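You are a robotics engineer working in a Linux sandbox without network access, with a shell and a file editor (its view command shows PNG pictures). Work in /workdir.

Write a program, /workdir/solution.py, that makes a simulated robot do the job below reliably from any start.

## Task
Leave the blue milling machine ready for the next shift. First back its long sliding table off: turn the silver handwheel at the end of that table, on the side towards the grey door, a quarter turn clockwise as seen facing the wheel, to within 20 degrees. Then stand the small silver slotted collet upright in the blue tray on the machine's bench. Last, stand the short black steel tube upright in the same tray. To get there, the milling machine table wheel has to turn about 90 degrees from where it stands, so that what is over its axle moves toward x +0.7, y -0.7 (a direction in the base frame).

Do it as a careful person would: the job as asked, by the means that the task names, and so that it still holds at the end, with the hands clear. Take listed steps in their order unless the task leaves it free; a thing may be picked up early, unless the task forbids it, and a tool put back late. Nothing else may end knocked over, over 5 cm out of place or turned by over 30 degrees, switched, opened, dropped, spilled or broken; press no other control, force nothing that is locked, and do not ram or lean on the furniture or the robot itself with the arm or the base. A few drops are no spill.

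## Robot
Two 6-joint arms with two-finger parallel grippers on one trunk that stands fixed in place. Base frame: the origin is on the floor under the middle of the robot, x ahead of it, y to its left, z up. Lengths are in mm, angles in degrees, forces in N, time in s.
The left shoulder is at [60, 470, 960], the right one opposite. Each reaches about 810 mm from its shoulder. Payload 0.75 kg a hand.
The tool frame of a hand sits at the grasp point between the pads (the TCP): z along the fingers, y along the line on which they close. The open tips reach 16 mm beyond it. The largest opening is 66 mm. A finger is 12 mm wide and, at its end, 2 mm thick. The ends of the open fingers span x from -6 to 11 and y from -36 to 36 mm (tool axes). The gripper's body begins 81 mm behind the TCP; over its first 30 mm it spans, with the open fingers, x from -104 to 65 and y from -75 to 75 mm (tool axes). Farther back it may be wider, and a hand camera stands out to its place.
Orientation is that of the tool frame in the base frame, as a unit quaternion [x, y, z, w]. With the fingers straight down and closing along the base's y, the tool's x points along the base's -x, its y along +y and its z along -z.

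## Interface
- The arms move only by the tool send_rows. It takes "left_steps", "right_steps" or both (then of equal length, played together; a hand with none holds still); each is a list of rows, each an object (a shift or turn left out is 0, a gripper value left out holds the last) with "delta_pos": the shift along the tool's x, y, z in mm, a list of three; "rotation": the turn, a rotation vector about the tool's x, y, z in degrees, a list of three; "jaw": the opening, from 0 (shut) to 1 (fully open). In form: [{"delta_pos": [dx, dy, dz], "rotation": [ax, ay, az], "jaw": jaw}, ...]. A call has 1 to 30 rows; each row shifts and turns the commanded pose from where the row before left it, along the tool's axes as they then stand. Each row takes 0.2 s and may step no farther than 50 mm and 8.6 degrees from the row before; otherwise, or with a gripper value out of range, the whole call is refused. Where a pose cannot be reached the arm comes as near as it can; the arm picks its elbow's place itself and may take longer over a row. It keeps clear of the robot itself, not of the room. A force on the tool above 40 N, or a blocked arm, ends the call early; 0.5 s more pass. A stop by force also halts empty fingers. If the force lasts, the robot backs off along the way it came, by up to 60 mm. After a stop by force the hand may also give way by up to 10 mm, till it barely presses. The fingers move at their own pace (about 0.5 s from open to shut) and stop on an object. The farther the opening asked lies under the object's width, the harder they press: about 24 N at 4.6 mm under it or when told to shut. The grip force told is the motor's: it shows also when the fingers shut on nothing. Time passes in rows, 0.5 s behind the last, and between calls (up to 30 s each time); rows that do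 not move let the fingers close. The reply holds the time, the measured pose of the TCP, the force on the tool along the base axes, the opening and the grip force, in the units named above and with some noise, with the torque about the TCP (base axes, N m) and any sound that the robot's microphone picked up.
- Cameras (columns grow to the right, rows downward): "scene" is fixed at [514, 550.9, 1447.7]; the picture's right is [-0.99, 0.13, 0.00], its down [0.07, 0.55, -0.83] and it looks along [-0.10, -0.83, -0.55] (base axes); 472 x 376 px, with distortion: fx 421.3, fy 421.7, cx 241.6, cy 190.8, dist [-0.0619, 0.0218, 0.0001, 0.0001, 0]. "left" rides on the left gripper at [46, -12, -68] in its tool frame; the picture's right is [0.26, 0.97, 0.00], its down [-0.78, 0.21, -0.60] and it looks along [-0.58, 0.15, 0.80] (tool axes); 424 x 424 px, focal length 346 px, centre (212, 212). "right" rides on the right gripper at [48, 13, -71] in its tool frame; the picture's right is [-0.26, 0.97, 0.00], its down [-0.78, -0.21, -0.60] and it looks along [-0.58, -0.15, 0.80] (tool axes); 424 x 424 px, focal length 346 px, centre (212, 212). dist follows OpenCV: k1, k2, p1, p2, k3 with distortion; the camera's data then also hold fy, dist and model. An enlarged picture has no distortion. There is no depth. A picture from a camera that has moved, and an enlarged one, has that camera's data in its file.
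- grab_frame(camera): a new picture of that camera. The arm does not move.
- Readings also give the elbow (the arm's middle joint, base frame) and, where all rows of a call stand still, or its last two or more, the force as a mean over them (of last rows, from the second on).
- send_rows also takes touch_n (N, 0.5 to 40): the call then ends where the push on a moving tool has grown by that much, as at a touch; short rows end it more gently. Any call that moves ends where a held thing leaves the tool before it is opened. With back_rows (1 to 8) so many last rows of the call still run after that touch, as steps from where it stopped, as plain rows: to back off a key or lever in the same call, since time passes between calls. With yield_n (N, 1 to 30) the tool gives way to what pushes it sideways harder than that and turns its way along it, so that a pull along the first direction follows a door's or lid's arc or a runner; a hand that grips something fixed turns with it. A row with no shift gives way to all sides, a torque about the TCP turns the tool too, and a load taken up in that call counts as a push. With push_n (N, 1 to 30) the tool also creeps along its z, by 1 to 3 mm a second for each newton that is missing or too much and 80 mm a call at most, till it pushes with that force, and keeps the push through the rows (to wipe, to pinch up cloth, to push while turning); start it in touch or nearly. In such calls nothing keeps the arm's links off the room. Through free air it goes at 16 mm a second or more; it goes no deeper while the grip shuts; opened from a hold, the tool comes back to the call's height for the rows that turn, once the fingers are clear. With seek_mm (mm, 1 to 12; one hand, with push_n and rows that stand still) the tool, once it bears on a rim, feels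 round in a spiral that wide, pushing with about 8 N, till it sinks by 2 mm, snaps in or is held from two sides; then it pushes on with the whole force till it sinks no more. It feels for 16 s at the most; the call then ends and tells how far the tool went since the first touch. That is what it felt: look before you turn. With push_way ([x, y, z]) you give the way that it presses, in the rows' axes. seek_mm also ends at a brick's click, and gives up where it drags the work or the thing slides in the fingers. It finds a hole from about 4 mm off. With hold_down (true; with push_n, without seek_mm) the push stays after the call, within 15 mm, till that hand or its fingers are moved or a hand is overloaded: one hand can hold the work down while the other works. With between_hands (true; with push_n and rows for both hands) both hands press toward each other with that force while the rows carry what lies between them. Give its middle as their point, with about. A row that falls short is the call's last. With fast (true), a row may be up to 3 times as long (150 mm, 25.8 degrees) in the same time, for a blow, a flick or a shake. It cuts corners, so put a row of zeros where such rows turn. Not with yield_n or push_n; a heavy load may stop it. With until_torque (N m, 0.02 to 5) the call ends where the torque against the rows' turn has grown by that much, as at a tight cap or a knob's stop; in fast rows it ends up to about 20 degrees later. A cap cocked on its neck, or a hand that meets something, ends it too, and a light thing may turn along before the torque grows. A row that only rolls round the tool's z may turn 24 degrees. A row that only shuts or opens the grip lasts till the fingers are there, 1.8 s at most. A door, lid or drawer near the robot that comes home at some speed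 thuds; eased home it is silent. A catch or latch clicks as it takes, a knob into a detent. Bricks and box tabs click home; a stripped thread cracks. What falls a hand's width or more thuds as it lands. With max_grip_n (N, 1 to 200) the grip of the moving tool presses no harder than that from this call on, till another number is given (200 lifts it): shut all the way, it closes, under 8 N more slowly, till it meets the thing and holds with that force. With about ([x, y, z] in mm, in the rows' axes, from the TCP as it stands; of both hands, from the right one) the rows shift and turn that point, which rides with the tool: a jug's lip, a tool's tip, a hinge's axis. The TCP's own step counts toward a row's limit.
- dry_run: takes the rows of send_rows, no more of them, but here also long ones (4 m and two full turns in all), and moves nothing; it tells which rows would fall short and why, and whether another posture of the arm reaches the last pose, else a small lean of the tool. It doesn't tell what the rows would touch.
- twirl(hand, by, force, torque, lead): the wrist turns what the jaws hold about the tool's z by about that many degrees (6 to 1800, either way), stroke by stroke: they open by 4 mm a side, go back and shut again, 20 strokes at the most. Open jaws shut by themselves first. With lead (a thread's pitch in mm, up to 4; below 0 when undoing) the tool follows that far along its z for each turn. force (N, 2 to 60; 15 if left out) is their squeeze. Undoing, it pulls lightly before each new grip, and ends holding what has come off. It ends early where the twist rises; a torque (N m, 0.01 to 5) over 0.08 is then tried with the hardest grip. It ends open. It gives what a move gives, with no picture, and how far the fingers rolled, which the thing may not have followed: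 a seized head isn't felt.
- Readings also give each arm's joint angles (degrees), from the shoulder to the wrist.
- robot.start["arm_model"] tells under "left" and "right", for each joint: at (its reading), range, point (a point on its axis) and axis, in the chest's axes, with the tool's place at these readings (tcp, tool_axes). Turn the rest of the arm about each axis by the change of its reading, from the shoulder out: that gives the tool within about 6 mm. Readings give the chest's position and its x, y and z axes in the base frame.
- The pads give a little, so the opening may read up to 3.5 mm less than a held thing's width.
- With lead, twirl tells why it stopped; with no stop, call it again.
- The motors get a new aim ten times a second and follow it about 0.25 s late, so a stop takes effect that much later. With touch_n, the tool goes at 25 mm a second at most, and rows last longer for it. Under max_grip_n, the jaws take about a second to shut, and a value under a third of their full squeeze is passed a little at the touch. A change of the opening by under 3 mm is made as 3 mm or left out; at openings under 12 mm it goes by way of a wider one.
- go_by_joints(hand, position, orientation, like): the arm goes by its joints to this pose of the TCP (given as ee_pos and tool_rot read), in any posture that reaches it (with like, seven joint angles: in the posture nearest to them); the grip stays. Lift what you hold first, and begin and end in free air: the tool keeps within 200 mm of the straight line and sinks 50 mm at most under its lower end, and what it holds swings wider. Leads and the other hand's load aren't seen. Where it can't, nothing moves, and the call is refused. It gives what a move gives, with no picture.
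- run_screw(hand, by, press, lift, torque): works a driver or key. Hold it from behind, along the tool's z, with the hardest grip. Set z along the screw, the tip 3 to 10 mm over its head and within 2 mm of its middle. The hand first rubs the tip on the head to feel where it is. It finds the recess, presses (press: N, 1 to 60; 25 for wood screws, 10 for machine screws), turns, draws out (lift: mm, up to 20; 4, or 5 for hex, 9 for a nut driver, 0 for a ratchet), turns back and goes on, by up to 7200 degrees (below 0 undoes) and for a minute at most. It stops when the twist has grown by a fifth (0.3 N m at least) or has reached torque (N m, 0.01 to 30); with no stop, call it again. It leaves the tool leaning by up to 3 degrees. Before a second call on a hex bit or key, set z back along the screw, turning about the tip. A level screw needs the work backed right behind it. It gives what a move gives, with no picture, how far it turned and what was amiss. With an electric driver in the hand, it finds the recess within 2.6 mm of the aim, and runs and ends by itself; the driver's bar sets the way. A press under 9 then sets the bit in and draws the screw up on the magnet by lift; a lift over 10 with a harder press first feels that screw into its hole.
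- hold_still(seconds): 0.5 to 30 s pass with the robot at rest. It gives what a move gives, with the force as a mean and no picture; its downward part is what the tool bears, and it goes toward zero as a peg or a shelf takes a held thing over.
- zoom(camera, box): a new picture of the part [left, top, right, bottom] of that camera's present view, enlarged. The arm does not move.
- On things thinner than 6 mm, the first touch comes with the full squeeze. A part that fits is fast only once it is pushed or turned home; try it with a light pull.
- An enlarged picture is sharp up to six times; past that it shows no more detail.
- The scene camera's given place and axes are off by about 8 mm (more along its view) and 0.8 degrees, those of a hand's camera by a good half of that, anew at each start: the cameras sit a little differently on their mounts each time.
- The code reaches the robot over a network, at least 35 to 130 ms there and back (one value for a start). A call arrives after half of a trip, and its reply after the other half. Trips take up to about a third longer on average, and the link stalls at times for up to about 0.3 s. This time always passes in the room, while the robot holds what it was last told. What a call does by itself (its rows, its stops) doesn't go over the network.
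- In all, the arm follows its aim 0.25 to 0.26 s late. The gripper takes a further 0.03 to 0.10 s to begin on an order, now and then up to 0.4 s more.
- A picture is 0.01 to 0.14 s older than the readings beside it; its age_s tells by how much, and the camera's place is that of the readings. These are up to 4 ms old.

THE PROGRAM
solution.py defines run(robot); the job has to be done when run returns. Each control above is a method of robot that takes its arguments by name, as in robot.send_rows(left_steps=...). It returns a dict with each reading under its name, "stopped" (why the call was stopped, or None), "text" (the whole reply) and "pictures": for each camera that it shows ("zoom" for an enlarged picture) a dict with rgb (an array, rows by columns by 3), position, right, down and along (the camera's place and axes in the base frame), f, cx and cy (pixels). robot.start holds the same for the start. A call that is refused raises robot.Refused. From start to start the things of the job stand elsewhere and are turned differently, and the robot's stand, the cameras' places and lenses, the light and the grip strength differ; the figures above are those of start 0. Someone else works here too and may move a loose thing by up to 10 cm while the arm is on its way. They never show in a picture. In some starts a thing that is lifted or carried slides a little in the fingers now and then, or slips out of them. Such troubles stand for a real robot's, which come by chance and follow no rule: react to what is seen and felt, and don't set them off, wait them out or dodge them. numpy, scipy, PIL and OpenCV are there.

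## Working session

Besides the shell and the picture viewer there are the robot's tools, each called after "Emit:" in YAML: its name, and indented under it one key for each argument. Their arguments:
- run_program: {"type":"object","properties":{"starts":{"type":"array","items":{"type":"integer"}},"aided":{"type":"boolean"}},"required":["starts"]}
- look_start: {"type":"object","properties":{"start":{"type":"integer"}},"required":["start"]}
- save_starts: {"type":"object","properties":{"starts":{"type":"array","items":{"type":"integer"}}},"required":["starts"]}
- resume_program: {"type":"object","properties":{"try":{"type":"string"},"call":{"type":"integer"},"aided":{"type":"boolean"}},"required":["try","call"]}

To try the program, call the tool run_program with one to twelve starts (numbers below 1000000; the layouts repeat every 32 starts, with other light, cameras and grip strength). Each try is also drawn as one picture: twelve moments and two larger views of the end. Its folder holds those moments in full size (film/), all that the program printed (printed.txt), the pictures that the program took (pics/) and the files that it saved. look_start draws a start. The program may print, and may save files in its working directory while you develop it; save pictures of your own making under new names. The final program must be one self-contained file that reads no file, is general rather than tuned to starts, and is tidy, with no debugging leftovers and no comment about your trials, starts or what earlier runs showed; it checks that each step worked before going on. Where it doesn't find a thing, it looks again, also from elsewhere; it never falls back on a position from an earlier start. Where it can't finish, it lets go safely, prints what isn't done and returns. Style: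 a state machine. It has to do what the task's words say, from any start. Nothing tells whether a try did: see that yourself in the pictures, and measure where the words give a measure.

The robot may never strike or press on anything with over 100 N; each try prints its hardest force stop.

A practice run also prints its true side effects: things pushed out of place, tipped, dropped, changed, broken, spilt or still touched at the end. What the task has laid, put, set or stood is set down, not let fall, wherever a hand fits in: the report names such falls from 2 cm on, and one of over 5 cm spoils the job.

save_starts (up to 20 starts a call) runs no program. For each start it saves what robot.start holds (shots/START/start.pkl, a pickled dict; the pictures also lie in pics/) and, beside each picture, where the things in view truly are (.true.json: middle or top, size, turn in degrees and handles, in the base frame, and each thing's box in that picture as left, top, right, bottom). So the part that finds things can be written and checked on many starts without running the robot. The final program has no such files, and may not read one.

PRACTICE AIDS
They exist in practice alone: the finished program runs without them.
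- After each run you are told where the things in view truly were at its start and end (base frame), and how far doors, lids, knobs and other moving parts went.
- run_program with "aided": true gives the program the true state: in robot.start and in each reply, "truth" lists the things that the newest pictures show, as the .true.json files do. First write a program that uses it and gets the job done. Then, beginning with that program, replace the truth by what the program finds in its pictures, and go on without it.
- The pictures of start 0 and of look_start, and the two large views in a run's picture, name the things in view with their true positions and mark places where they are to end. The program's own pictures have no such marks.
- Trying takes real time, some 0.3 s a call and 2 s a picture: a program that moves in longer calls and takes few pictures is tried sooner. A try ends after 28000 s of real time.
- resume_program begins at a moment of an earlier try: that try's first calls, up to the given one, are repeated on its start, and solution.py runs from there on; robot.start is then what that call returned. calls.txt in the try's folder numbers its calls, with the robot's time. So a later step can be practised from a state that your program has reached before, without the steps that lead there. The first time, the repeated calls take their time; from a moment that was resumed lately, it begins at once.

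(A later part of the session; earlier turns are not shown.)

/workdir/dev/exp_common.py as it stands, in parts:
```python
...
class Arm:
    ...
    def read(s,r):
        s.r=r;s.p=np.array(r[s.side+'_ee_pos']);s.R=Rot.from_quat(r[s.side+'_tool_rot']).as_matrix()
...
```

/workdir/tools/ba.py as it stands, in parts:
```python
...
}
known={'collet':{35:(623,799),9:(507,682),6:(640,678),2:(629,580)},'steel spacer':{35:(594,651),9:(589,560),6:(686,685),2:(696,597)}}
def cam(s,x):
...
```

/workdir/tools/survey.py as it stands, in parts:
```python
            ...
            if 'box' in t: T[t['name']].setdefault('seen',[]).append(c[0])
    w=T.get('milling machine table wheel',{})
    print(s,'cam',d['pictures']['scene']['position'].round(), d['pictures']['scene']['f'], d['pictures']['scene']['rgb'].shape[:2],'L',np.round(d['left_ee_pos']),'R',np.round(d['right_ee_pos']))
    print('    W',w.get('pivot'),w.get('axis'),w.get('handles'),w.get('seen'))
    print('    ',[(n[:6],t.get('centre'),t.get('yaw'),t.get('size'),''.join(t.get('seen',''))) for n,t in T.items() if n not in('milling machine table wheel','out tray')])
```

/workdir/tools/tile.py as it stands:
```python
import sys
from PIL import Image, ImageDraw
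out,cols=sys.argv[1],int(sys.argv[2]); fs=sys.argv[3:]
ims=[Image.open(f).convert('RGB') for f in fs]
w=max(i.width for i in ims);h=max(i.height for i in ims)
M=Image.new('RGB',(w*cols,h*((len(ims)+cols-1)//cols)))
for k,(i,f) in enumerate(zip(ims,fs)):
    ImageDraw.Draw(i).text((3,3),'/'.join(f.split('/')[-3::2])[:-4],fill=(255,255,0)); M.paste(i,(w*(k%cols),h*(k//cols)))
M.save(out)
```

```bash
cat /workdir/runs/007_start9/printed.txt | cut -c1-230 | head -80
```

```text
still t 1.2 err [0. 0. 0.] [-0.1 -0.   0. ] F [-2.0, -3.5, -2.6] j [38.1, -3.0, 0.0, 90.2, 0.1, 93.3, 38.0] 66.0 0.1 None []
still t 2.3 err [0.  0.  0.1] [-0.1 -0.   0. ] F [-1.3, -1.9, -1.8] j [38.1, -3.0, 0.0, 90.2, 0.1, 93.3, 38.0] 66.0 0.1 None []
still t 3.5 err [0.  0.1 0.1] [-0.1 -0.   0. ] F [-0.1, -2.1, -1.7] j [38.1, -3.0, 0.0, 90.1, 0.1, 93.3, 38.0] 66.0 0.0 None []
time: 3.5
left_ee_pos: [283.3, 59.5, 1075.2]
left_tool_rot: [0.001, 1.0, 0.006, -0.001]
left_ft_force: [3.1, -5.4, 4.2]
left_mean force: [3.26, -5.8, 4.38]
left_wrist_torque: [0.25, 0.13, 0.01]
left_opening: 66.0
left_grasp_force: 0.1
left_joint angles: [61.5, 24.1, 0.0, 53.2, -0.2, 103.3, 61.3]
left_elbow: [144.1, 314.0, 1208.9]
right_ee_pos: [328.6, -258.7, 1078.1]
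right_tool_rot: [-0.001, 1.0, -0.002, -0.003]
right_ft_force: [-0.1, -2.1, -1.7]
right_mean force: [-1.06, -1.9, -1.59]
right_wrist_torque: [0.13, 0.02, 0.01]
right_opening: 66.0
right_grasp_force: 0.0
right_joint angles: [38.1, -3.0, 0.0, 90.1, 0.1, 93.3, 38.0]
right_elbow: [94.1, -443.1, 1263.0]
right joints allow a turn about the tool's z of: [130.0, -210.0]
chest position: [-0.1, 0.2, 960.0]
chest axes: [[1.0, 0.0, 0.0], [0.0, 1.0, 0.0], [0.0, 0.0, 1.0]]
floor t 6.2 err [ 0.7  1.3 -3.9] [0.7 1.  0.3] F [11.3, -1.6, 6.3] j [-10.7, -21.7, 0.0, 109.2, 0.6, 83.6, -0.9] 66.0 0.1 None []
jaw t 7.6 err [ 0.6  0.1 -3.8] [0.7 1.  0.1] F [10.2, -0.3, 4.5] j [-11.0, -21.7, 0.0, 109.3, 0.7, 83.5, -1.1] 66.0 0.1 None []
jaw t 9.2 err [ 0.6  0.2 -3.9] [0.7 0.8 0. ] F [11.1, -1.6, 6.7] j [-11.0, -21.7, 0.0, 109.3, 0.7, 83.4, -1.1] 49.9 0.0 None []
jaw t 10.8 err [ 0.6  0.2 -4.1] [0.7 0.7 0. ] F [11.6, -1.6, 5.7] j [-11.0, -21.8, 0.0, 109.4, 0.8, 83.4, -1.1] 33.0 0.0 None []
jaw t 12.5 err [ 0.7 -0.1 -4.1] [0.7 0.7 0.1] F [11.5, -0.9, 6.2] j [-11.1, -21.8, 0.0, 109.5, 0.8, 83.3, -1.2] 16.9 0.0 None []
jaw t 14.1 err [ 0.5 -0.3 -4.2] [0.6 0.7 0.1] F [6.4, -2.8, 0.1] j [-11.1, -21.8, 0.0, 109.5, 0.7, 83.2, -1.2] 0.0 25.5 None []
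taken
jaw t 15.9 err [ 0.5 -0.5 -4.1] [0.6 0.7 0.1] F [6.7, -2.4, 1.0] j [-11.0, -21.9, 0.0, 109.5, 0.6, 83.2, -1.2] 66.0 0.0 None []
view t 19.7 err [-0.1 -1.3  1.1] [ 0.2 -0.2 -0.4] F [-18.0, -14.4, -12.1] j [39.5, 20.1, 0.0, 58.5, 0.0, 101.2, 0.2] 66.0 0.1 None []
view t 21.5 err [  3.4   1.7 -11.2] [-1.2  1.4 -0.2] F [16.5, 13.4, 7.6] j [39.6, 7.1, 0.0, 81.3, -0.2, 73.4, 0.2] 66.0 0.0 None []
view t 23.3 err [ 2.3  2.2 -9.7] [-1.1  1.1  0.2] F [14.0, 10.7, 5.4] j [39.7, -4.5, 0.0, 101.6, -0.1, 44.5, -0.1] 66.0 0.1 None []
view t 25.3 err [-3.7 -0.9  2.4] [-0.1  0.2  0. ] F [-7.3, -5.1, 1.6] j [34.8, 8.1, 0.0, 104.0, -0.1, 28.1, 0.1] 66.0 0.1 None []
view t 27.2 err [-2.2 -0.3  2.2] [0.1 0.1 0.3] F [-17.6, -10.7, -5.1] j [34.7, 20.4, 0.0, 78.2, 0.1, 66.4, -0.2] 66.0 0.0 None []
view t 29.3 err [-1.4  0.   1.7] [ 0.1 -0.2  0. ] F [-13.9, -7.6, -3.1] j [32.0, 21.5, 0.0, 76.8, 7.4, 68.4, -29.5] 66.0 0.0 None []
view t 32.1 err [-0.7 -2.   1.6] [ 0.1  0.2 -0.1] F [-13.5, -10.4, -2.4] j [37.1, 21.6, 0.0, 76.5, -7.2, 68.8, 29.5] 66.0 0.0 None []
view t 34.5 err [-0.1  1.9 -8.3] [-0.6  1.2 -0.2] F [10.3, 8.1, 2.6] j [31.7, 21.1, 0.0, 93.0, -0.7, 22.3, 1.0] 66.0 0.0 None []
view t 36.0 err [-2.1 -0.1  1.7] [ 0.  -0.1 -0.1] F [-18.4, -9.6, -3.7] j [31.6, 25.1, 0.0, 78.7, -0.1, 46.1, 0.2] 66.0 0.0 None []
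view t 38.2 err [  1.8   0.4 -19.1] [-1.2  1.8 -0.5] F [3.0, 0.8, -7.2] j [34.6, 11.6, 0.0, 79.2, -0.1, 61.4, 0.4] 66.0 0.0 None []
view t 40.4 err [-0.6 -1.5  2.2] [ 0.1 -0.3 -0.4] F [-16.2, -14.4, -12.7] j [39.6, 20.0, 0.0, 58.5, -0.1, 101.3, 0.2] 66.0 0.0 None []
view t 43.4 err [  2.9   3.2 -13.1] [-0.3  1.8  0.2] F [16.6, 4.9, 3.7] j [13.8, 2.3, 0.0, 94.8, 0.0, 34.8, 0.2] 66.0 0.0 None []
view t 45.2 err [-2.2 -2.9  1.5] [ 0.1  0.6 -0.5] F [-11.3, -4.3, 0.5] j [17.0, 10.3, 0.0, 95.5, -0.5, 14.9, 0.8] 66.0 0.0 None []
```

```bash
cd /workdir; ls runs/007_start9/pics/*.png | wc -l; python3 tools/tile.py view/t.png 5 $(ls runs/007_start9/pics/*.png | grep -v 000_ | head -20)
```

```text
25
```

View /workdir/view/t.png

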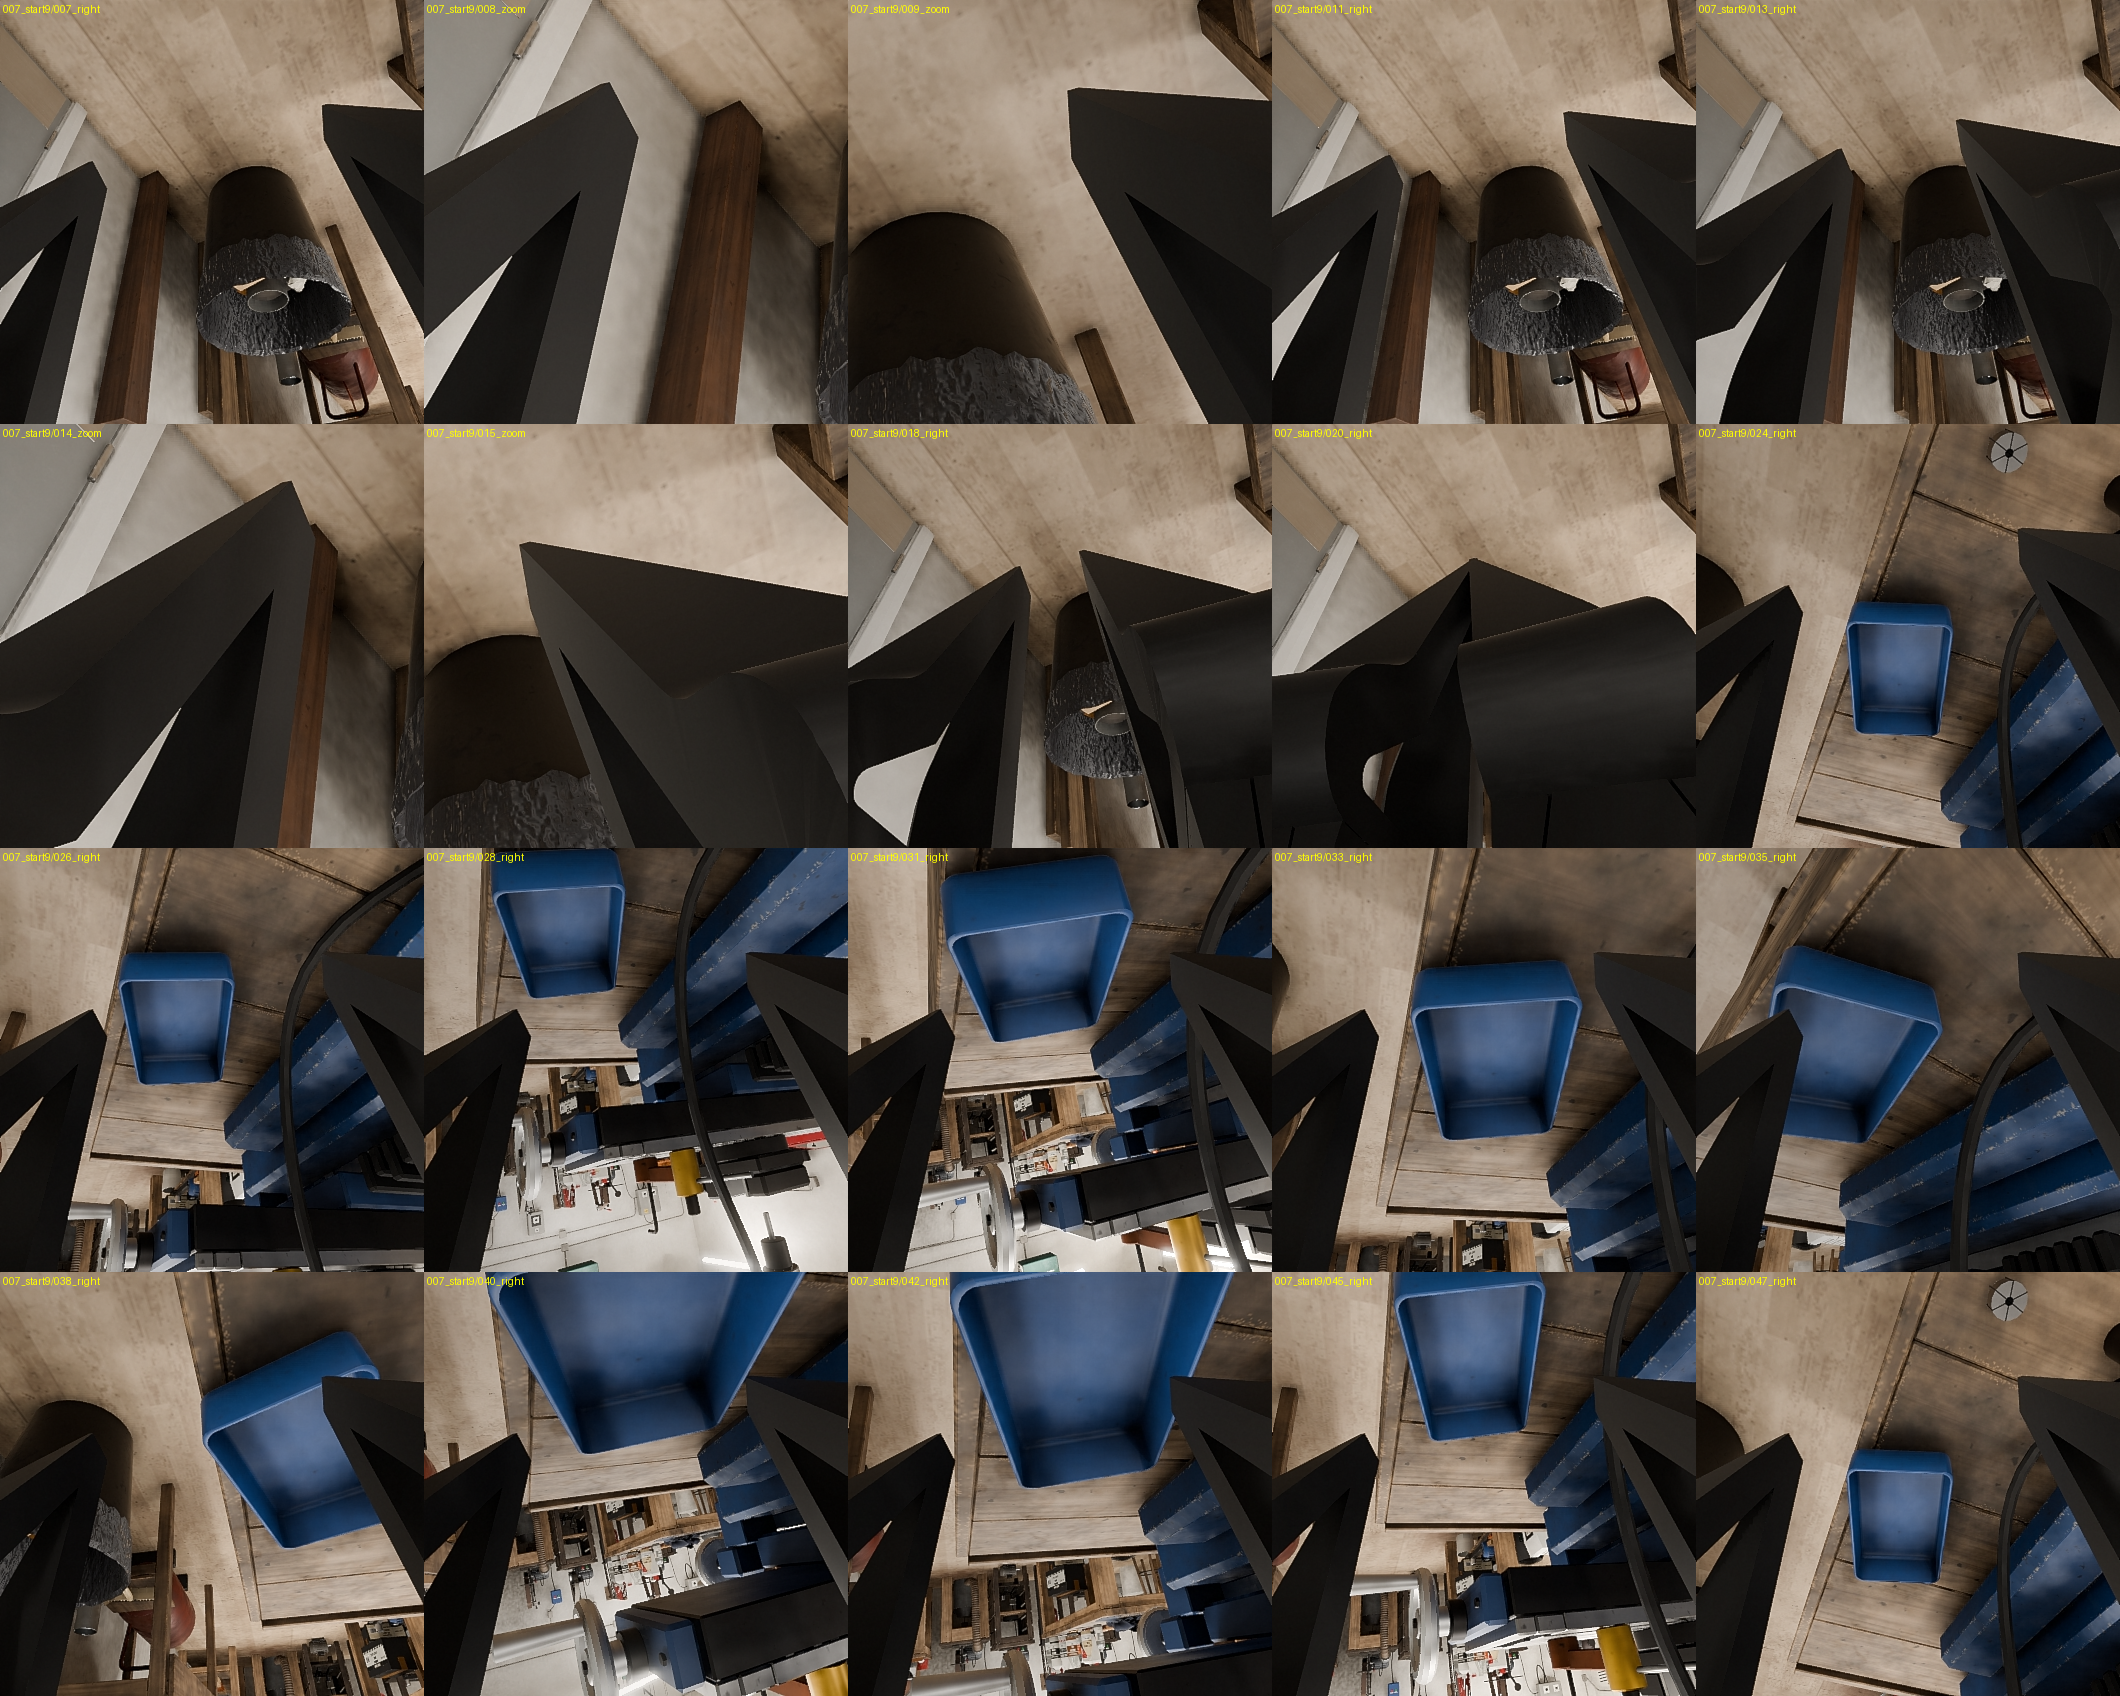

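```bash
cd /workdir/dev; cat > p1_geom.py <<'E'
import itertools
from collections import namedtuple

import cv2
import numpy as np
from scipy.spatial import ConvexHull
from scipy.spatial.transform import Rotation

UP = np.array([0.0, 0.0, 1.0])


# ---------------------------------------------------------------- geometry

def unit(v):
    v = np.asarray(v, float)
    return v / (np.linalg.norm(v, axis=-1, keepdims=True) + 1e-12)


def turn(vector_deg):
    return Rotation.from_rotvec(vector_deg, degrees=True).as_matrix()


def turn_of(matrix):
    return Rotation.from_matrix(matrix).as_rotvec(degrees=True)


def pose(at=(0, 0, 0), axes=np.eye(3)):
    result = np.eye(4)
    result[:3, :3], result[:3, 3] = axes, at
    return result


def place(frame, points):
    return np.asarray(points, float) @ frame[:3, :3].T + frame[:3, 3]


def inverse(frame):
    return pose(-frame[:3, 3] @ frame[:3, :3], frame[:3, :3].T)


def nudged(frame, shift=(0, 0, 0), spin=(0, 0, 0)):
    """The frame shifted, and turned about its own origin, along the outer axes."""
    return pose(frame[:3, 3] + shift, turn(spin) @ frame[:3, :3])


def heading(v):
    return np.degrees(np.arctan2(v[1], v[0]))


def angle_between(a, b):
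    return np.degrees(np.arccos(np.clip(unit(a) @ unit(b), -1, 1)))


def circle(radius, z, count=32):
    a = np.linspace(0, 2 * np.pi, count, endpoint=False)
    return np.c_[radius * np.cos(a), radius * np.sin(a), np.full(count, float(z))]


def rounded_rectangle(half_x, half_y, radius, z):
    a = np.radians([q * 90 + k * 22.5 for q in range(4) for k in range(5)])
    signs = np.repeat([[1, 1], [-1, 1], [-1, -1], [1, -1]], 5, axis=0)
    xy = signs * [half_x - radius, half_y - radius] + radius * np.c_[np.cos(a), np.sin(a)]
    return np.c_[xy, np.full(len(a), float(z))]


def block(xs, ys, zs, chamfer=0.0):
    corners = np.array(list(itertools.product(xs, ys, zs)), float)
    if not chamfer:
        return corners
    inward = np.sign(corners.mean(0) - corners) * chamfer
    return np.vstack([corners + inward * (1 - np.eye(3)[k]) for k in range(3)])


class Solid:
    """A convex body, given by its corners."""

    def __init__(self, *corners):
        self.corners = np.vstack(corners)
        self.planes = np.unique(ConvexHull(self.corners).equations.round(5), axis=0)

    def distance(self, points):
        """How far the points lie outside (never more than they truly do)."""
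        return (points @ self.planes[:, :3].T + self.planes[:, 3]).max(-1)

    def hides(self, points, eye, skin=1.0):
        at_point = points @ self.planes[:, :3].T + self.planes[:, 3] + skin
        at_eye = self.planes[:, :3] @ eye + self.planes[:, 3] + skin
        crossing = at_point / (at_point - at_eye + 1e-9)
        enter = np.where(at_point > 0, np.where(at_eye > 0, 2, crossing), 0).max(1)
        leave = np.where((at_point <= 0) & (at_eye > 0), crossing, 1).min(1)
        return enter < leave

    def outline(self, eye):
        """The closed chain of corners that bounds the body as seen from the eye."""
        rays = self.corners - eye
        plane = self.planes[np.argmax(self.planes[:, :3] @ eye + self.planes[:, 3]), :3]
        across = unit(np.cross(plane, [0.31, 0.53, 0.79]))
        flat = rays @ np.c_[across, np.cross(plane, across)] / np.maximum(-rays @ plane, 1e-3)[:, None]
        return self.corners[cv2.convexHull(flat.astype(np.float32), returnPoints=False).ravel()]
E
cat > p2_vision.py <<'E'


# ---------------------------------------------------------------- pictures and edge models

DARK, BRIGHT, BLUE, ANY = range(4)      # what the inner side of an edge looks like
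DIRECTIONS = 16

Edges = namedtuple("Edges", "points tangents outward kinds")
Fit = namedtuple("Fit", "pose camera score count")


def chain(corners, kind, spacing, inside, closed=True):
    """Evenly spaced edge samples along a chain of corners; `inside` is a point on its inner side."""
    corners = np.asarray(corners, float)
    if closed:
        corners = np.vstack([corners, corners[:1]])
    steps = np.diff(corners, axis=0)
    ends = np.cumsum(np.linalg.norm(steps, axis=1))
    count = max(int(round(ends[-1] / spacing)), 2)
    along = (np.arange(count) + 0.5) * ends[-1] / count
    k = np.searchsorted(ends, along)
    tangents = unit(steps[k])
    points = corners[k + 1] - tangents * (ends[k] - along)[:, None]
    return Edges(points, tangents, unit(points - inside), np.full(count, kind))


def contour(solid, kind, spacing, eye):
    return chain(solid.outline(eye), kind, spacing, solid.corners.mean(0))


def joined(parts):
    return Edges(*(np.concatenate(field) for field in zip(*parts)))


def only(edges, keep):
    return Edges(*(field[keep] for field in edges))


def in_sight(edges, solids, eye):
    for solid in solids:
        edges = only(edges, ~solid.hides(edges.points, eye))
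    return edges


class View:
    """A picture with its camera, able to find and fit edge models.

    A model is a function from the eye's place in the thing's frame to the edges seen from there.
    `screens` are (frame, solids) pairs that may stand between the camera and a thing.
    """

    def __init__(self, picture, camera=None, screens=()):
        self.camera = given_camera(picture) if camera is None else camera
        self.screens = list(screens)
        self.f, self.centre = picture["f"], np.array([picture["cx"] - 0.5, picture["cy"] - 0.5])
        self.rgb = picture["rgb"]
        if picture.get("dist") is not None:
            lens = np.array([[self.f, 0, self.centre[0]], [0, self.f, self.centre[1]], [0, 0, 1]])
            real = lens.copy()
            real[1, 1] = picture.get("fy", self.f)
            self.rgb = cv2.undistort(self.rgb, real, np.array(picture["dist"], float), None, lens)
        self.size = np.array(self.rgb.shape[1::-1])
        smooth = cv2.GaussianBlur(self.rgb.astype(np.float32), (0, 0), 0.8)
        self.light = np.log(smooth.mean(2) + 15)
        self.blue = (smooth[..., 2] - smooth[..., 0]) / (smooth.sum(2) + 40)
        self.slopes = np.dstack([cv2.Sobel(layer, cv2.CV_32F, dx, 1 - dx, scale=gain / 8)
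                                 for layer, gain in ((self.light, 1), (self.blue, 2)) for dx in (1, 0)])
        self.maps = {}

    def pixels(self, points, camera=None):
        local = place(inverse(self.camera if camera is None else camera), points)
        return self.centre + self.f * local[..., :2] / np.maximum(local[..., 2:], 1.0)

    def ray(self, pixel):
        return self.camera[:3, :3] @ np.r_[(pixel - self.centre) / self.f, 1]

    def shows(self, pixels, margin=3):
        return ((pixels >= margin) & (pixels < self.size - 1 - margin)).all(-1)

    def project(self, model, frame, camera):
        """The model's edges that the picture can show: points, pixels, normals, kinds and their share."""
        eye = camera[:3, 3]
        edges = model(place(inverse(frame), eye))
        points = place(frame, edges.points)
        pixels = self.pixels(points, camera)
        along = unit(self.pixels(points + edges.tangents @ frame[:3, :3].T * 0.2, camera) - pixels)
        out = self.pixels(points + edges.outward @ frame[:3, :3].T * 0.2, camera) - pixels
        normals = np.c_[along[:, 1], -along[:, 0]]
        normals *= np.where((normals * out).sum(1) < 0, -1, 1)[:, None]
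        keep = self.shows(pixels) & ((points - eye) @ camera[:3, 2] > 20)
        for where, solids in self.screens:
            local = inverse(where)
            for solid in solids:
                keep[keep] = ~solid.hides(place(local, points[keep]), place(local, eye), skin=0)
        return points[keep], pixels[keep], normals[keep], edges.kinds[keep], keep.sum() / max(len(keep), 1)

    @staticmethod
    def response(slopes, normals, kinds):
        """The slope across an edge, in the sense that its kind expects, and how well its direction agrees."""
        light = slopes[..., 0] * normals[..., 0] + slopes[..., 1] * normals[..., 1]
        blue = slopes[..., 2] * normals[..., 0] + slopes[..., 3] * normals[..., 1]
        across = np.choose(kinds, [light, -light, -blue, np.hypot(light, blue)])
        light, blue = np.hypot(slopes[..., 0], slopes[..., 1]), np.hypot(slopes[..., 2], slopes[..., 3])
        whole = np.choose(kinds, [light, light, blue, np.hypot(light, blue)])
        across = np.maximum(across, 0)
        return across, (across / (whole + 1e-6)) ** 6 * across / (across + 0.025)

    def evidence(self, kind, direction, pad):
        key = kind, direction % (DIRECTIONS // 2 if kind == ANY else DIRECTIONS), pad
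        if key not in self.maps:
            a = direction * 2 * np.pi / DIRECTIONS
            agreement = self.response(self.slopes, np.float32([np.cos(a), np.sin(a)]), kind)[1]
            spread = cv2.dilate(agreement, np.ones((3, 3), np.uint8))
            self.maps[key] = np.pad(cv2.blur(spread, (3, 3)), pad)
        return self.maps[key]

    def scan(self, model, frame, reach, least_share=0.3):
        """Slides the model's image by up to `reach` pixels; gives the best score and its shift."""
        _, pixels, normals, kinds, share = self.project(model, frame, self.camera)
        if share < least_share or len(pixels) < 12:
            return 0.0, np.zeros(2)
        pad = 128
        reach = int(min(reach, pad))
        directions = np.round(np.arctan2(normals[:, 1], normals[:, 0]) * DIRECTIONS / (2 * np.pi)).astype(int)
        total = np.zeros((2 * reach + 1,) * 2, np.float32)
        for (u, v), kind, direction in zip(np.round(pixels).astype(int) + pad - reach, kinds, directions):
            total += self.evidence(kind, direction, pad)[v:v + 2 * reach + 1, u:u + 2 * reach + 1]
        _, best, _, at = cv2.minMaxLoc(total)
        return best / len(pixels) * share ** 0.25, np.array(at, float) - reach

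    def fit(self, model, frame, thing_sd, camera_sd=(0,) * 6, shift=None, reaches=(6, 4, 3, 3, 2, 2)):
        """Moves the thing and the camera, within their (mm, degree) uncertainties, onto the picture's edges."""
        sd = np.r_[thing_sd, camera_sd].astype(float)
        state, camera, current, quality = np.zeros(12), self.camera, frame, np.zeros(0)
        for reach in ((0,) if shift is not None else ()) + tuple(reaches):
            points, pixels, normals, kinds, _ = self.project(model, current, camera)
            if len(points) < 10:
                return Fit(frame, self.camera, 0.0, 0)
            if reach:
                gaps, quality = self.nearest_edges(pixels, normals, kinds, reach)
            else:
                gaps, quality = normals @ shift, np.ones(len(points))
            local = place(inverse(camera), points)
            pull = np.c_[normals, -(normals * local[:, :2]).sum(1) / local[:, 2]] * self.f / local[:, 2:]
            pull = pull @ camera[:3, :3].T
            jacobian = np.c_[pull, np.radians(np.cross(points - current[:3, 3], pull)),
                             -pull, -np.radians(np.cross(points - camera[:3, 3], pull))] * sd
            step, tolerance = np.zeros(12), max(reach / 3, 0.7) if reach else 3.0
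            for k in range(5):
                miss = (gaps - jacobian @ step) / tolerance * (k > 0 and reach > 0)
                weights = quality / (1 + miss ** 2 / 2) ** 2 / tolerance ** 2 * min(1, 40 / len(points))
                step = np.linalg.solve(jacobian.T @ (jacobian * weights[:, None]) + np.eye(12),
                                       jacobian.T @ (gaps * weights) - state)
            state += step
            change = state * sd
            current = nudged(frame, change[:3], change[3:6])
            camera = nudged(self.camera, change[6:9], change[9:])
        agreement = quality * (np.abs(gaps - jacobian @ step) < 1.5)
        return Fit(current, camera, float(agreement.mean()), len(points))

    def nearest_edges(self, pixels, normals, kinds, reach):
        offsets = np.arange(-reach - 0.5, reach + 0.75, 0.5)
        spots = (pixels[:, None] + offsets[:, None] * normals[:, None]).astype(np.float32)
        slopes = cv2.remap(self.slopes, spots[..., 0], spots[..., 1], cv2.INTER_LINEAR)
        across, agreement = self.response(slopes, normals[:, None], kinds[:, None])
        before, middle, after = across[:, :-2], across[:, 1:-1], across[:, 2:]
        merit = agreement[:, 1:-1] * ((middle >= before) & (middle > after))
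        k = np.argmax(merit * (1 - 0.4 * (offsets[1:-1] / reach) ** 2), axis=1)
        i = np.arange(len(k))
        bend = np.minimum(before[i, k] - 2 * middle[i, k] + after[i, k], -1e-6)
        between = np.clip((before[i, k] - after[i, k]) / (2 * bend), -1, 1)
        return offsets[k + 1] + 0.5 * between, merit[i, k]


def given_camera(picture):
    axes = np.c_[picture["right"], picture["down"], picture["along"]]
    return pose(picture["position"], Rotation.from_matrix(axes).as_matrix())
E
cat > dbg.py <<'E'
import sys,pickle,json,glob,os
import numpy as np, cv2
np.set_printoptions(suppress=True,linewidth=200,precision=2)
def load(*parts):
    g={}
    exec(compile(''.join(open('/workdir/dev/'+p+'.py').read() for p in parts),'parts','exec'),g); return g
def draw(view,items,scale=2,gamma=.75,crop=None):
    im=cv2.resize(((view.rgb/255.)**gamma*255).astype(np.uint8),None,fx=scale,fy=scale,interpolation=cv2.INTER_CUBIC)
    col=[(255,60,60),(255,255,0),(0,255,255),(0,255,0)]
    for model,frame,cam in items:
        _,px,n,k,_=view.project(model,frame,cam if cam is not None else view.camera)
        for p,kk in zip(px,k): cv2.circle(im,tuple(np.round(((p+.5)*scale-.5)*8).astype(int).tolist()),8,col[kk],-1,cv2.LINE_AA,3)
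    return im
def label(im,t): cv2.putText(im,t,(3,13),0,.45,(255,255,0),1,cv2.LINE_AA); return im
def tile(ims,cols,path='/workdir/view/t.png'):
    h=max(i.shape[0] for i in ims);w=max(i.shape[1] for i in ims); M=np.zeros((h*((len(ims)+cols-1)//cols),w*cols,3),np.uint8)
    for k,i in enumerate(ims): M[h*(k//cols):h*(k//cols)+i.shape[0],w*(k%cols):w*(k%cols)+i.shape[1]]=i
    cv2.imwrite(path,M[...,::-1])
def truth(s):
    T={}
    for ss in (s%32,s%32+32):
      for c in ['scene','left','right']:
        f=f'/workdir/shots/{ss}/pics/000_{c}.true.json'
        if os.path.exists(f):
            for t in json.load(open(f))['things']: T.setdefault(t['name'],t)
    return T
def true_poses(s):
    from scipy.spatial.transform import Rotation as R
    T=truth(s); w=T['milling machine table wheel']
    def P(at,yaw):
        M=np.eye(4);M[:3,:3]=R.from_euler('z',yaw,degrees=True).as_matrix();M[:3,3]=at;return M
    o=dict(mill=P([w['pivot'][0],w['pivot'][1],0],np.degrees(np.arctan2(w['axis'][1],w['axis'][0]))-90))
    tr=T['out tray']; o['tray']=P([tr['top'][0],tr['top'][1],tr['top'][2]-4],tr['yaw'])
    o['collet']=P(T['collet']['centre'],T['collet']['yaw']); o['tube']=P(T['steel spacer']['centre'],0)
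    return o
E
cat > p3_models.py <<'E'


# ---------------------------------------------------------------- the mill, its bench and the loose things
# The mill's frame: on the floor under the wheel's hub, y along the axle into the table, z up.

BENCH_Z = 850.0
BENCH_X, BENCH_Y = (-518.0, 200.0), (-46.0, 900.0)
HUB = pose((0, 0, 1050), turn([90, 0, 0]))      # the wheel's frame: z out of its face, y up
CRANK_ARM, CRANK_RADIUS, CRANK_END = 46.0, 9.0, 76.0

FOOT = Solid(block((-415, 24), (162, 260), (850, 905), 9))
BASE = Solid(block((-458, 60), (248, 560), (850, 945), 10))
COLUMN = Solid(block((-440, -270), (328, 480), (935, 1700), 9))
TABLE = Solid(block((-89, 100), (72, 724), (1015, 1077)))
BRACKET = Solid(block((-82, 90), (43, 73), (1020, 1069), 5))
CABINET = Solid(block((-148, 48), (200, 305), (1305, 1560)))
WHEEL = Solid(circle(55, -7), circle(59, -3), circle(59, 3), circle(55, 7))
WHEEL_ON_MILL = Solid(place(HUB, WHEEL.corners))
MILL_SOLIDS = (FOOT, BASE, COLUMN, TABLE, BRACKET, CABINET, WHEEL_ON_MILL)
CRANK = Solid(circle(7, 10, 20), circle(CRANK_RADIUS, CRANK_END, 20))
TRAY_HALF, TRAY_HEIGHT, TRAY_WALL, TRAY_FLOOR = np.array([80.0, 50.0]), 40.0, 3.0, 4.0
TRAY = Solid(rounded_rectangle(*TRAY_HALF, 10, 1), rounded_rectangle(*TRAY_HALF, 10, TRAY_HEIGHT))


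def groove(start, end, spacing, width=3.0):
    start, end = np.r_[start, BENCH_Z], np.r_[end, BENCH_Z]
    side = unit(np.cross(end - start, UP)) * width / 2
    return joined([chain([start + s, end + s], DARK, spacing, (start + end) / 2, closed=False) for s in (side, -side)])


def on_hub(edges):
    return Edges(place(HUB, edges.points), edges.tangents @ HUB[:3, :3].T, edges.outward @ HUB[:3, :3].T, edges.kinds)


def wheel_edges(eye, spacing=5):
    parts = [contour(WHEEL, ANY, spacing, eye)]
    if eye[2] > 0.25 * np.linalg.norm(eye):
        parts += [chain(circle(43, 5), ANY, spacing * 1.5, 0), chain(circle(5, 8), DARK, spacing / 2, 0)]
    return joined(parts)


def mill_edges(eye, spacing=10):
    parts = [groove((x, -25), (x, 150), spacing) for x in (-375.3, -231, -86.7, 58)]
    parts.append(groove((-515, -28), (190, -28), spacing * 2))
    parts += [contour(solid, BLUE, spacing * 1.5, eye) for solid in (FOOT, BASE, COLUMN)]
    parts += [contour(BRACKET, BLUE, spacing, eye), contour(TABLE, ANY, spacing * 2, eye)]
    parts.append(on_hub(wheel_edges(place(inverse(HUB), eye), spacing / 2)))
    return in_sight(joined(parts), MILL_SOLIDS, eye)


def tray_edges(eye, spacing=5):
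    top = (0, 0, TRAY_HEIGHT)
    inner = chain(rounded_rectangle(*(TRAY_HALF - TRAY_WALL), 7, TRAY_HEIGHT), DARK, spacing, top)
    outer = chain(rounded_rectangle(*TRAY_HALF, 10, TRAY_HEIGHT), BRIGHT, spacing, top)
    facing = (np.cross(outer.tangents, UP) * (eye - outer.points)).sum(1) > 0
    return joined([contour(TRAY, BLUE, spacing, eye), inner, only(outer, facing)])
E
cat > t1.py <<'E'
from dbg import *
globals().update(load('p1_geom','p2_vision','p3_models'))
V=pickle.load(open('../view/V.pkl','rb')); ims=[]
for s in (9,6,2,35):
    v=V[s]; view=View(dict(rgb=v['rgb'],f=v['f'],cx=v['cx']+.5,cy=v['cy']+.5),pose(v['t'],v['R'])); T=true_poses(s); tr=inverse(T['mill'])@T['tray']
    im=draw(view,[(lambda e:mill_edges(e,5),np.eye(4),None),(tray_edges,tr,None)],1)
    ims.append(im[330:1060,500:1416])
tile(ims,2)
E
python3 t1.py
```

```text
(no output)
```

View /workdir/view/t.png

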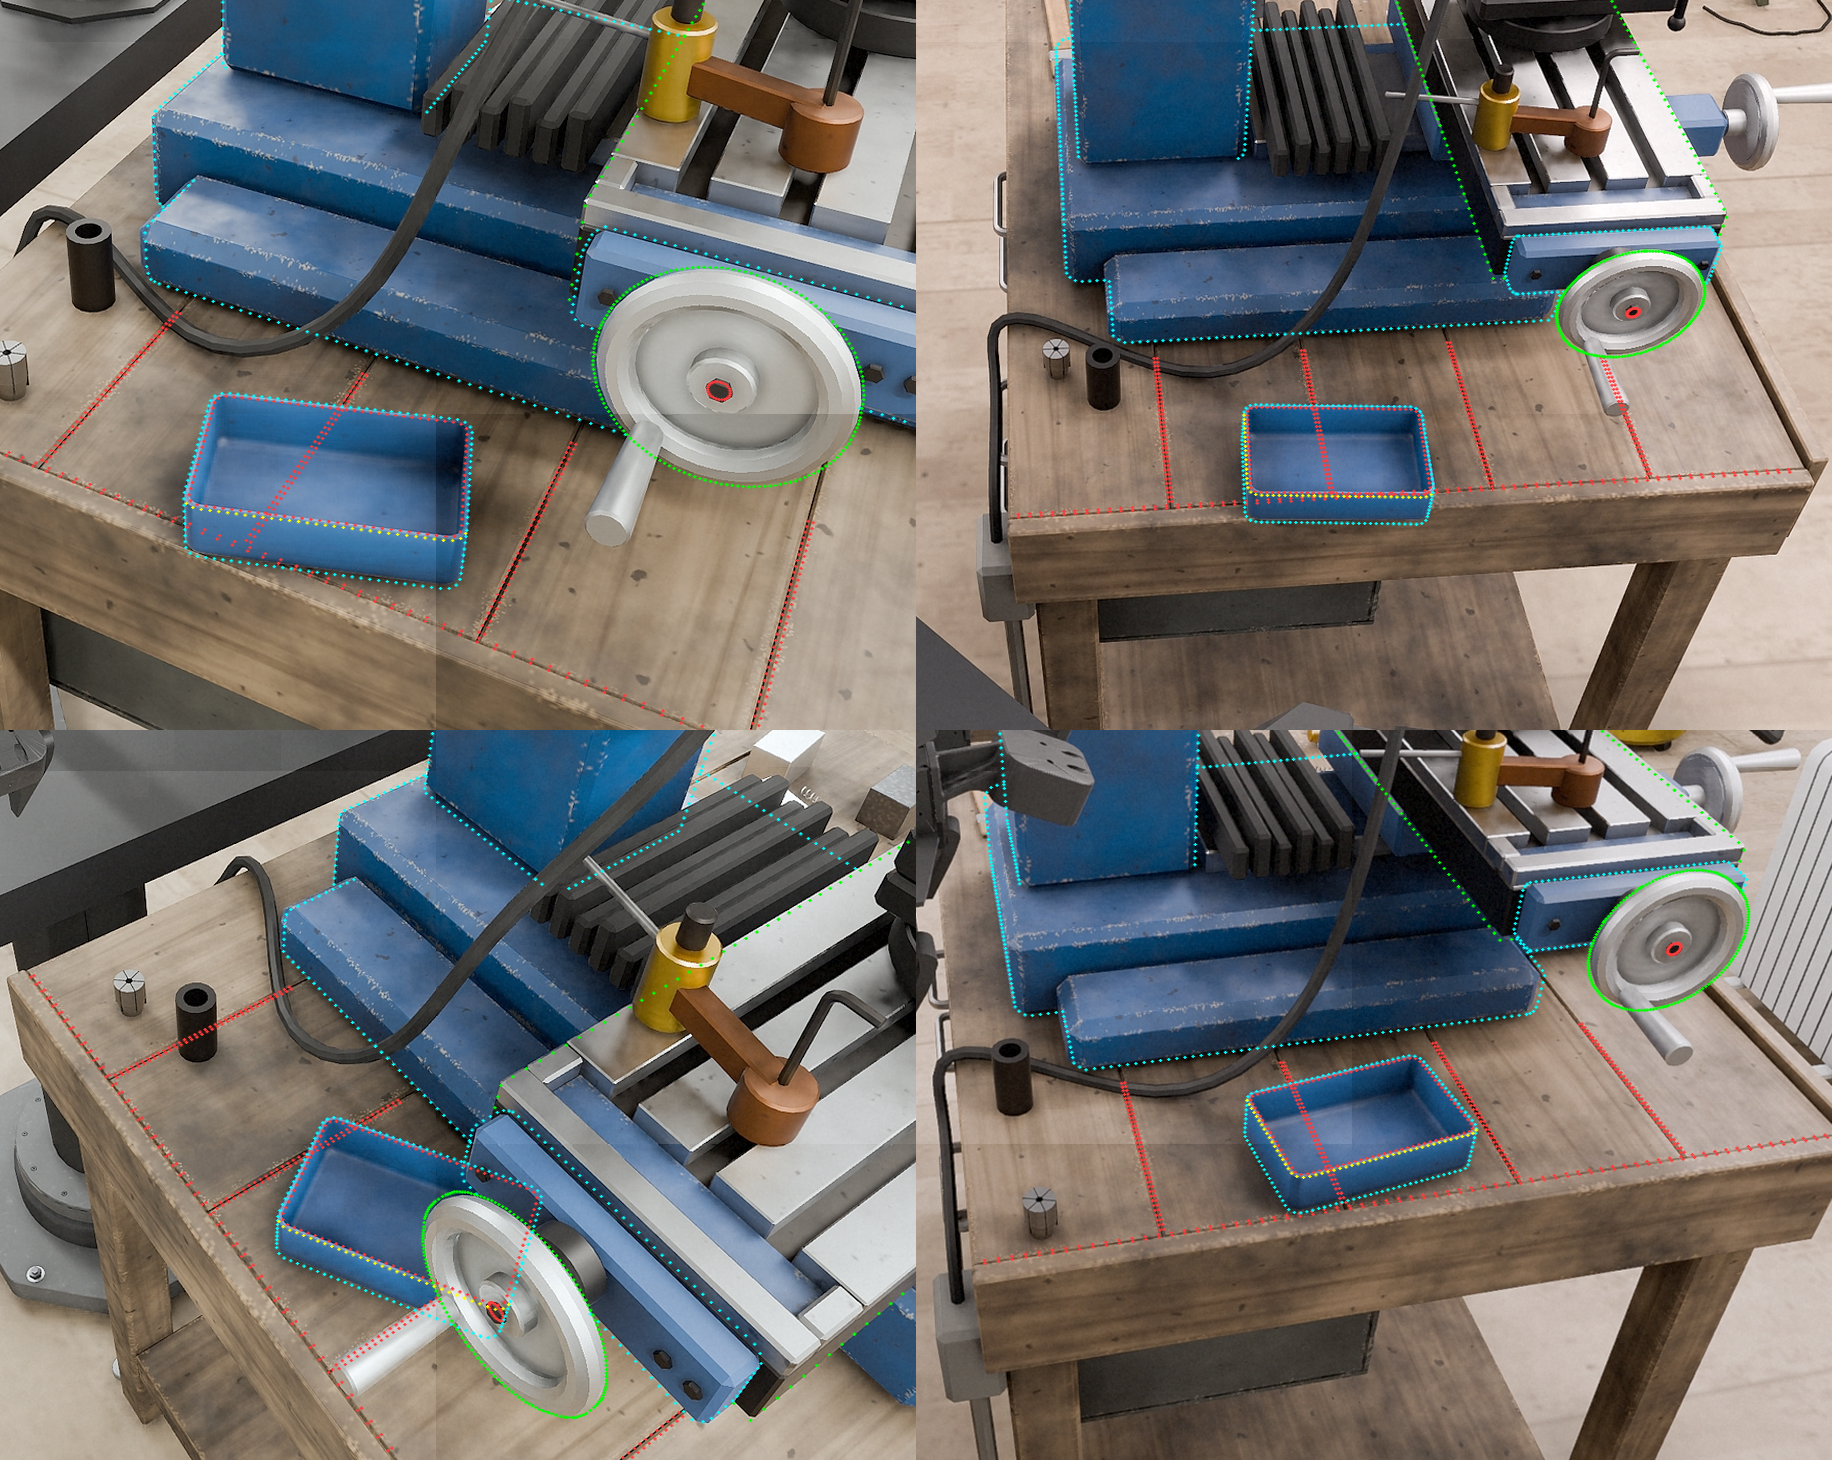

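```bash
cd /workdir/dev; cat > t2.py <<'E'
from dbg import *
globals().update(load('p1_geom','p2_vision','p3_models'))
run,s=sys.argv[1],int(sys.argv[2])
st,LOG=pickle.load(open(f'../runs/{run}_start{s}/log.pkl','rb')); T=true_poses(s); tr=inverse(T['mill'])@T['tray']
def moved(e,F): return Edges(place(F,e.points),e.tangents@F[:3,:3].T,e.outward@F[:3,:3].T,e.kinds)
trs=Solid(place(tr,TRAY.corners))
def model(eye): return joined([in_sight(mill_edges(eye),[trs],eye),moved(tray_edges(place(inverse(tr),eye)),tr)])
def fingers(op): return [Solid(np.array([[-4,0,17],[9,0,17],[-4,3,17],[9,3,17],[-28,0,-47],[30,0,-47],[-28,25,-47],[30,25,-47],[0,0,-80]])*[1,k,1]+[0,k*op/2,0]) for k in(1,-1)]
ims=[];last=None;out=[]
for tag,side,p,R,r in LOG:
    if 'time' in r and side+'_joint angles' in r: last=r
    if tag!='v': continue
    pic=r['pictures'][side]; tool=pose(p,R); best=None
    base=View(pic,screens=[(tool,fingers(66))]); cam0=base.camera
    for a in itertools.product((-4,0,4),(-4,0,4),(-4,0,4)):
        tt=nudged(tool,spin=a); base.camera=tt@inverse(tool)@cam0; base.screens=[(tt,fingers(66))]
        sc,sh=base.scan(model,T['mill'],20); f=base.fit(model,T['mill'],[0]*6,[15,15,15,3,3,3],sh,(8,6,4,3,3,2,2))
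        if best is None or f.score>best.score: best=f
    true=best.camera@inverse(cam0)@tool; d=inverse(tool)@true
    print('%.2f'%best.score,'base',(true[:3,3]-p).round(1),turn_of(true[:3,:3]@R.T).round(1),'tool',d[:3,3].round(1),turn_of(d[:3,:3]).round(1),last[side+'_joint angles'])
    base.screens=[(true,fingers(66))]; out.append((pic,best.camera,true,tool,last))
    ims.append(draw(base,[(model,T['mill'],best.camera)],1))
pickle.dump(out,open(f'../view/hand{run}_{s}.pkl','wb'))
tile(ims[:8],4)
E
python3 t2.py 007 9
```

```text
0.71 base [ 3.4 -6.   0.1] [-1.4  0.6 -4.2] tool [ 1.2 -6.8 -0.1] [0.7 1.3 4.2] [39.5, 20.1, 0.0, 58.5, 0.0, 101.2, 0.2]
0.60 base [ 1.9 -1.7 -0.1] [-1.5  1.3 -4.2] tool [-0.4 -2.5  0.2] [1.6 2.  3.9] [39.6, 7.1, 0.0, 81.3, -0.2, 73.4, 0.2]
0.58 base [ 2.6 -4.6 -4.2] [ 0.4  2.2 -3.2] tool [ 3.3 -5.1  2.7] [0.6 1.4 3.5] [39.7, -4.5, 0.0, 101.6, -0.1, 44.5, -0.1]
0.52 base [ 1.6 -1.3 -1.6] [ 0.1  2.4 -2.8] tool [ 0.6 -2.   1.5] [0.7 2.  3.1] [34.8, 8.1, 0.0, 104.0, -0.1, 28.1, 0.1]
0.66 base [ 2.9 -4.  -0.5] [-0.5  1.4 -3.8] tool [ 0.  -4.9  0.5] [0.6 1.4 3.8] [34.7, 20.4, 0.0, 78.2, 0.1, 66.4, -0.2]
0.61 base [-0.4 -0.   1.9] [-2.4  1.3 -4. ] tool [-0.3  0.3 -1.9] [1.2 2.8 3.9] [32.0, 21.5, 0.0, 76.8, 7.4, 68.4, -29.5]
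0.72 base [-0.4 -4.2  6. ] [-0.8  1.4 -3.9] tool [-0.4 -4.1 -6.1] [1.5 1.5 3.6] [37.1, 21.6, 0.0, 76.5, -7.2, 68.8, 29.5]
0.59 base [ 4.5 -0.2 -1.8] [ 0.7  2.8 -2.7] tool [-1.5 -2.5  3.9] [0.3 2.  3.4] [31.7, 21.1, 0.0, 93.0, -0.7, 22.3, 1.0]
0.62 base [ 4.9 -1.  -0.6] [-0.1  2.3 -3.3] tool [-2.9 -3.4  2.4] [0.7 2.  3.4] [31.6, 25.1, 0.0, 78.7, -0.1, 46.1, 0.2]
0.60 base [ 2.1 -3.1 -2.6] [-0.4  1.6 -3.5] tool [ 1.2 -3.7  2.3] [1.1 1.5 3.4] [34.6, 11.6, 0.0, 79.2, -0.1, 61.4, 0.4]
0.72 base [ 2.3 -2.7  0.1] [-2.   0.3 -4.4] tool [-0.1 -3.6 -0.1] [1.3 1.5 4.4] [39.6, 20.0, 0.0, 58.5, -0.1, 101.3, 0.2]
0.77 base [ 3.8  3.5 -2.5] [ 1.1  2.3 -2.8] tool [-1.1  2.5  5. ] [1.  2.  3.1] [13.8, 2.3, 0.0, 94.8, 0.0, 34.8, 0.2]
0.38 base [-6.6 -9.8 -4.5] [ 6.3  3.1 -3.2] tool [ 8.5 -7.5 -5.6] [-0.8  1.2  7.6] [17.0, 10.3, 0.0, 95.5, -0.5, 14.9, 0.8]
```

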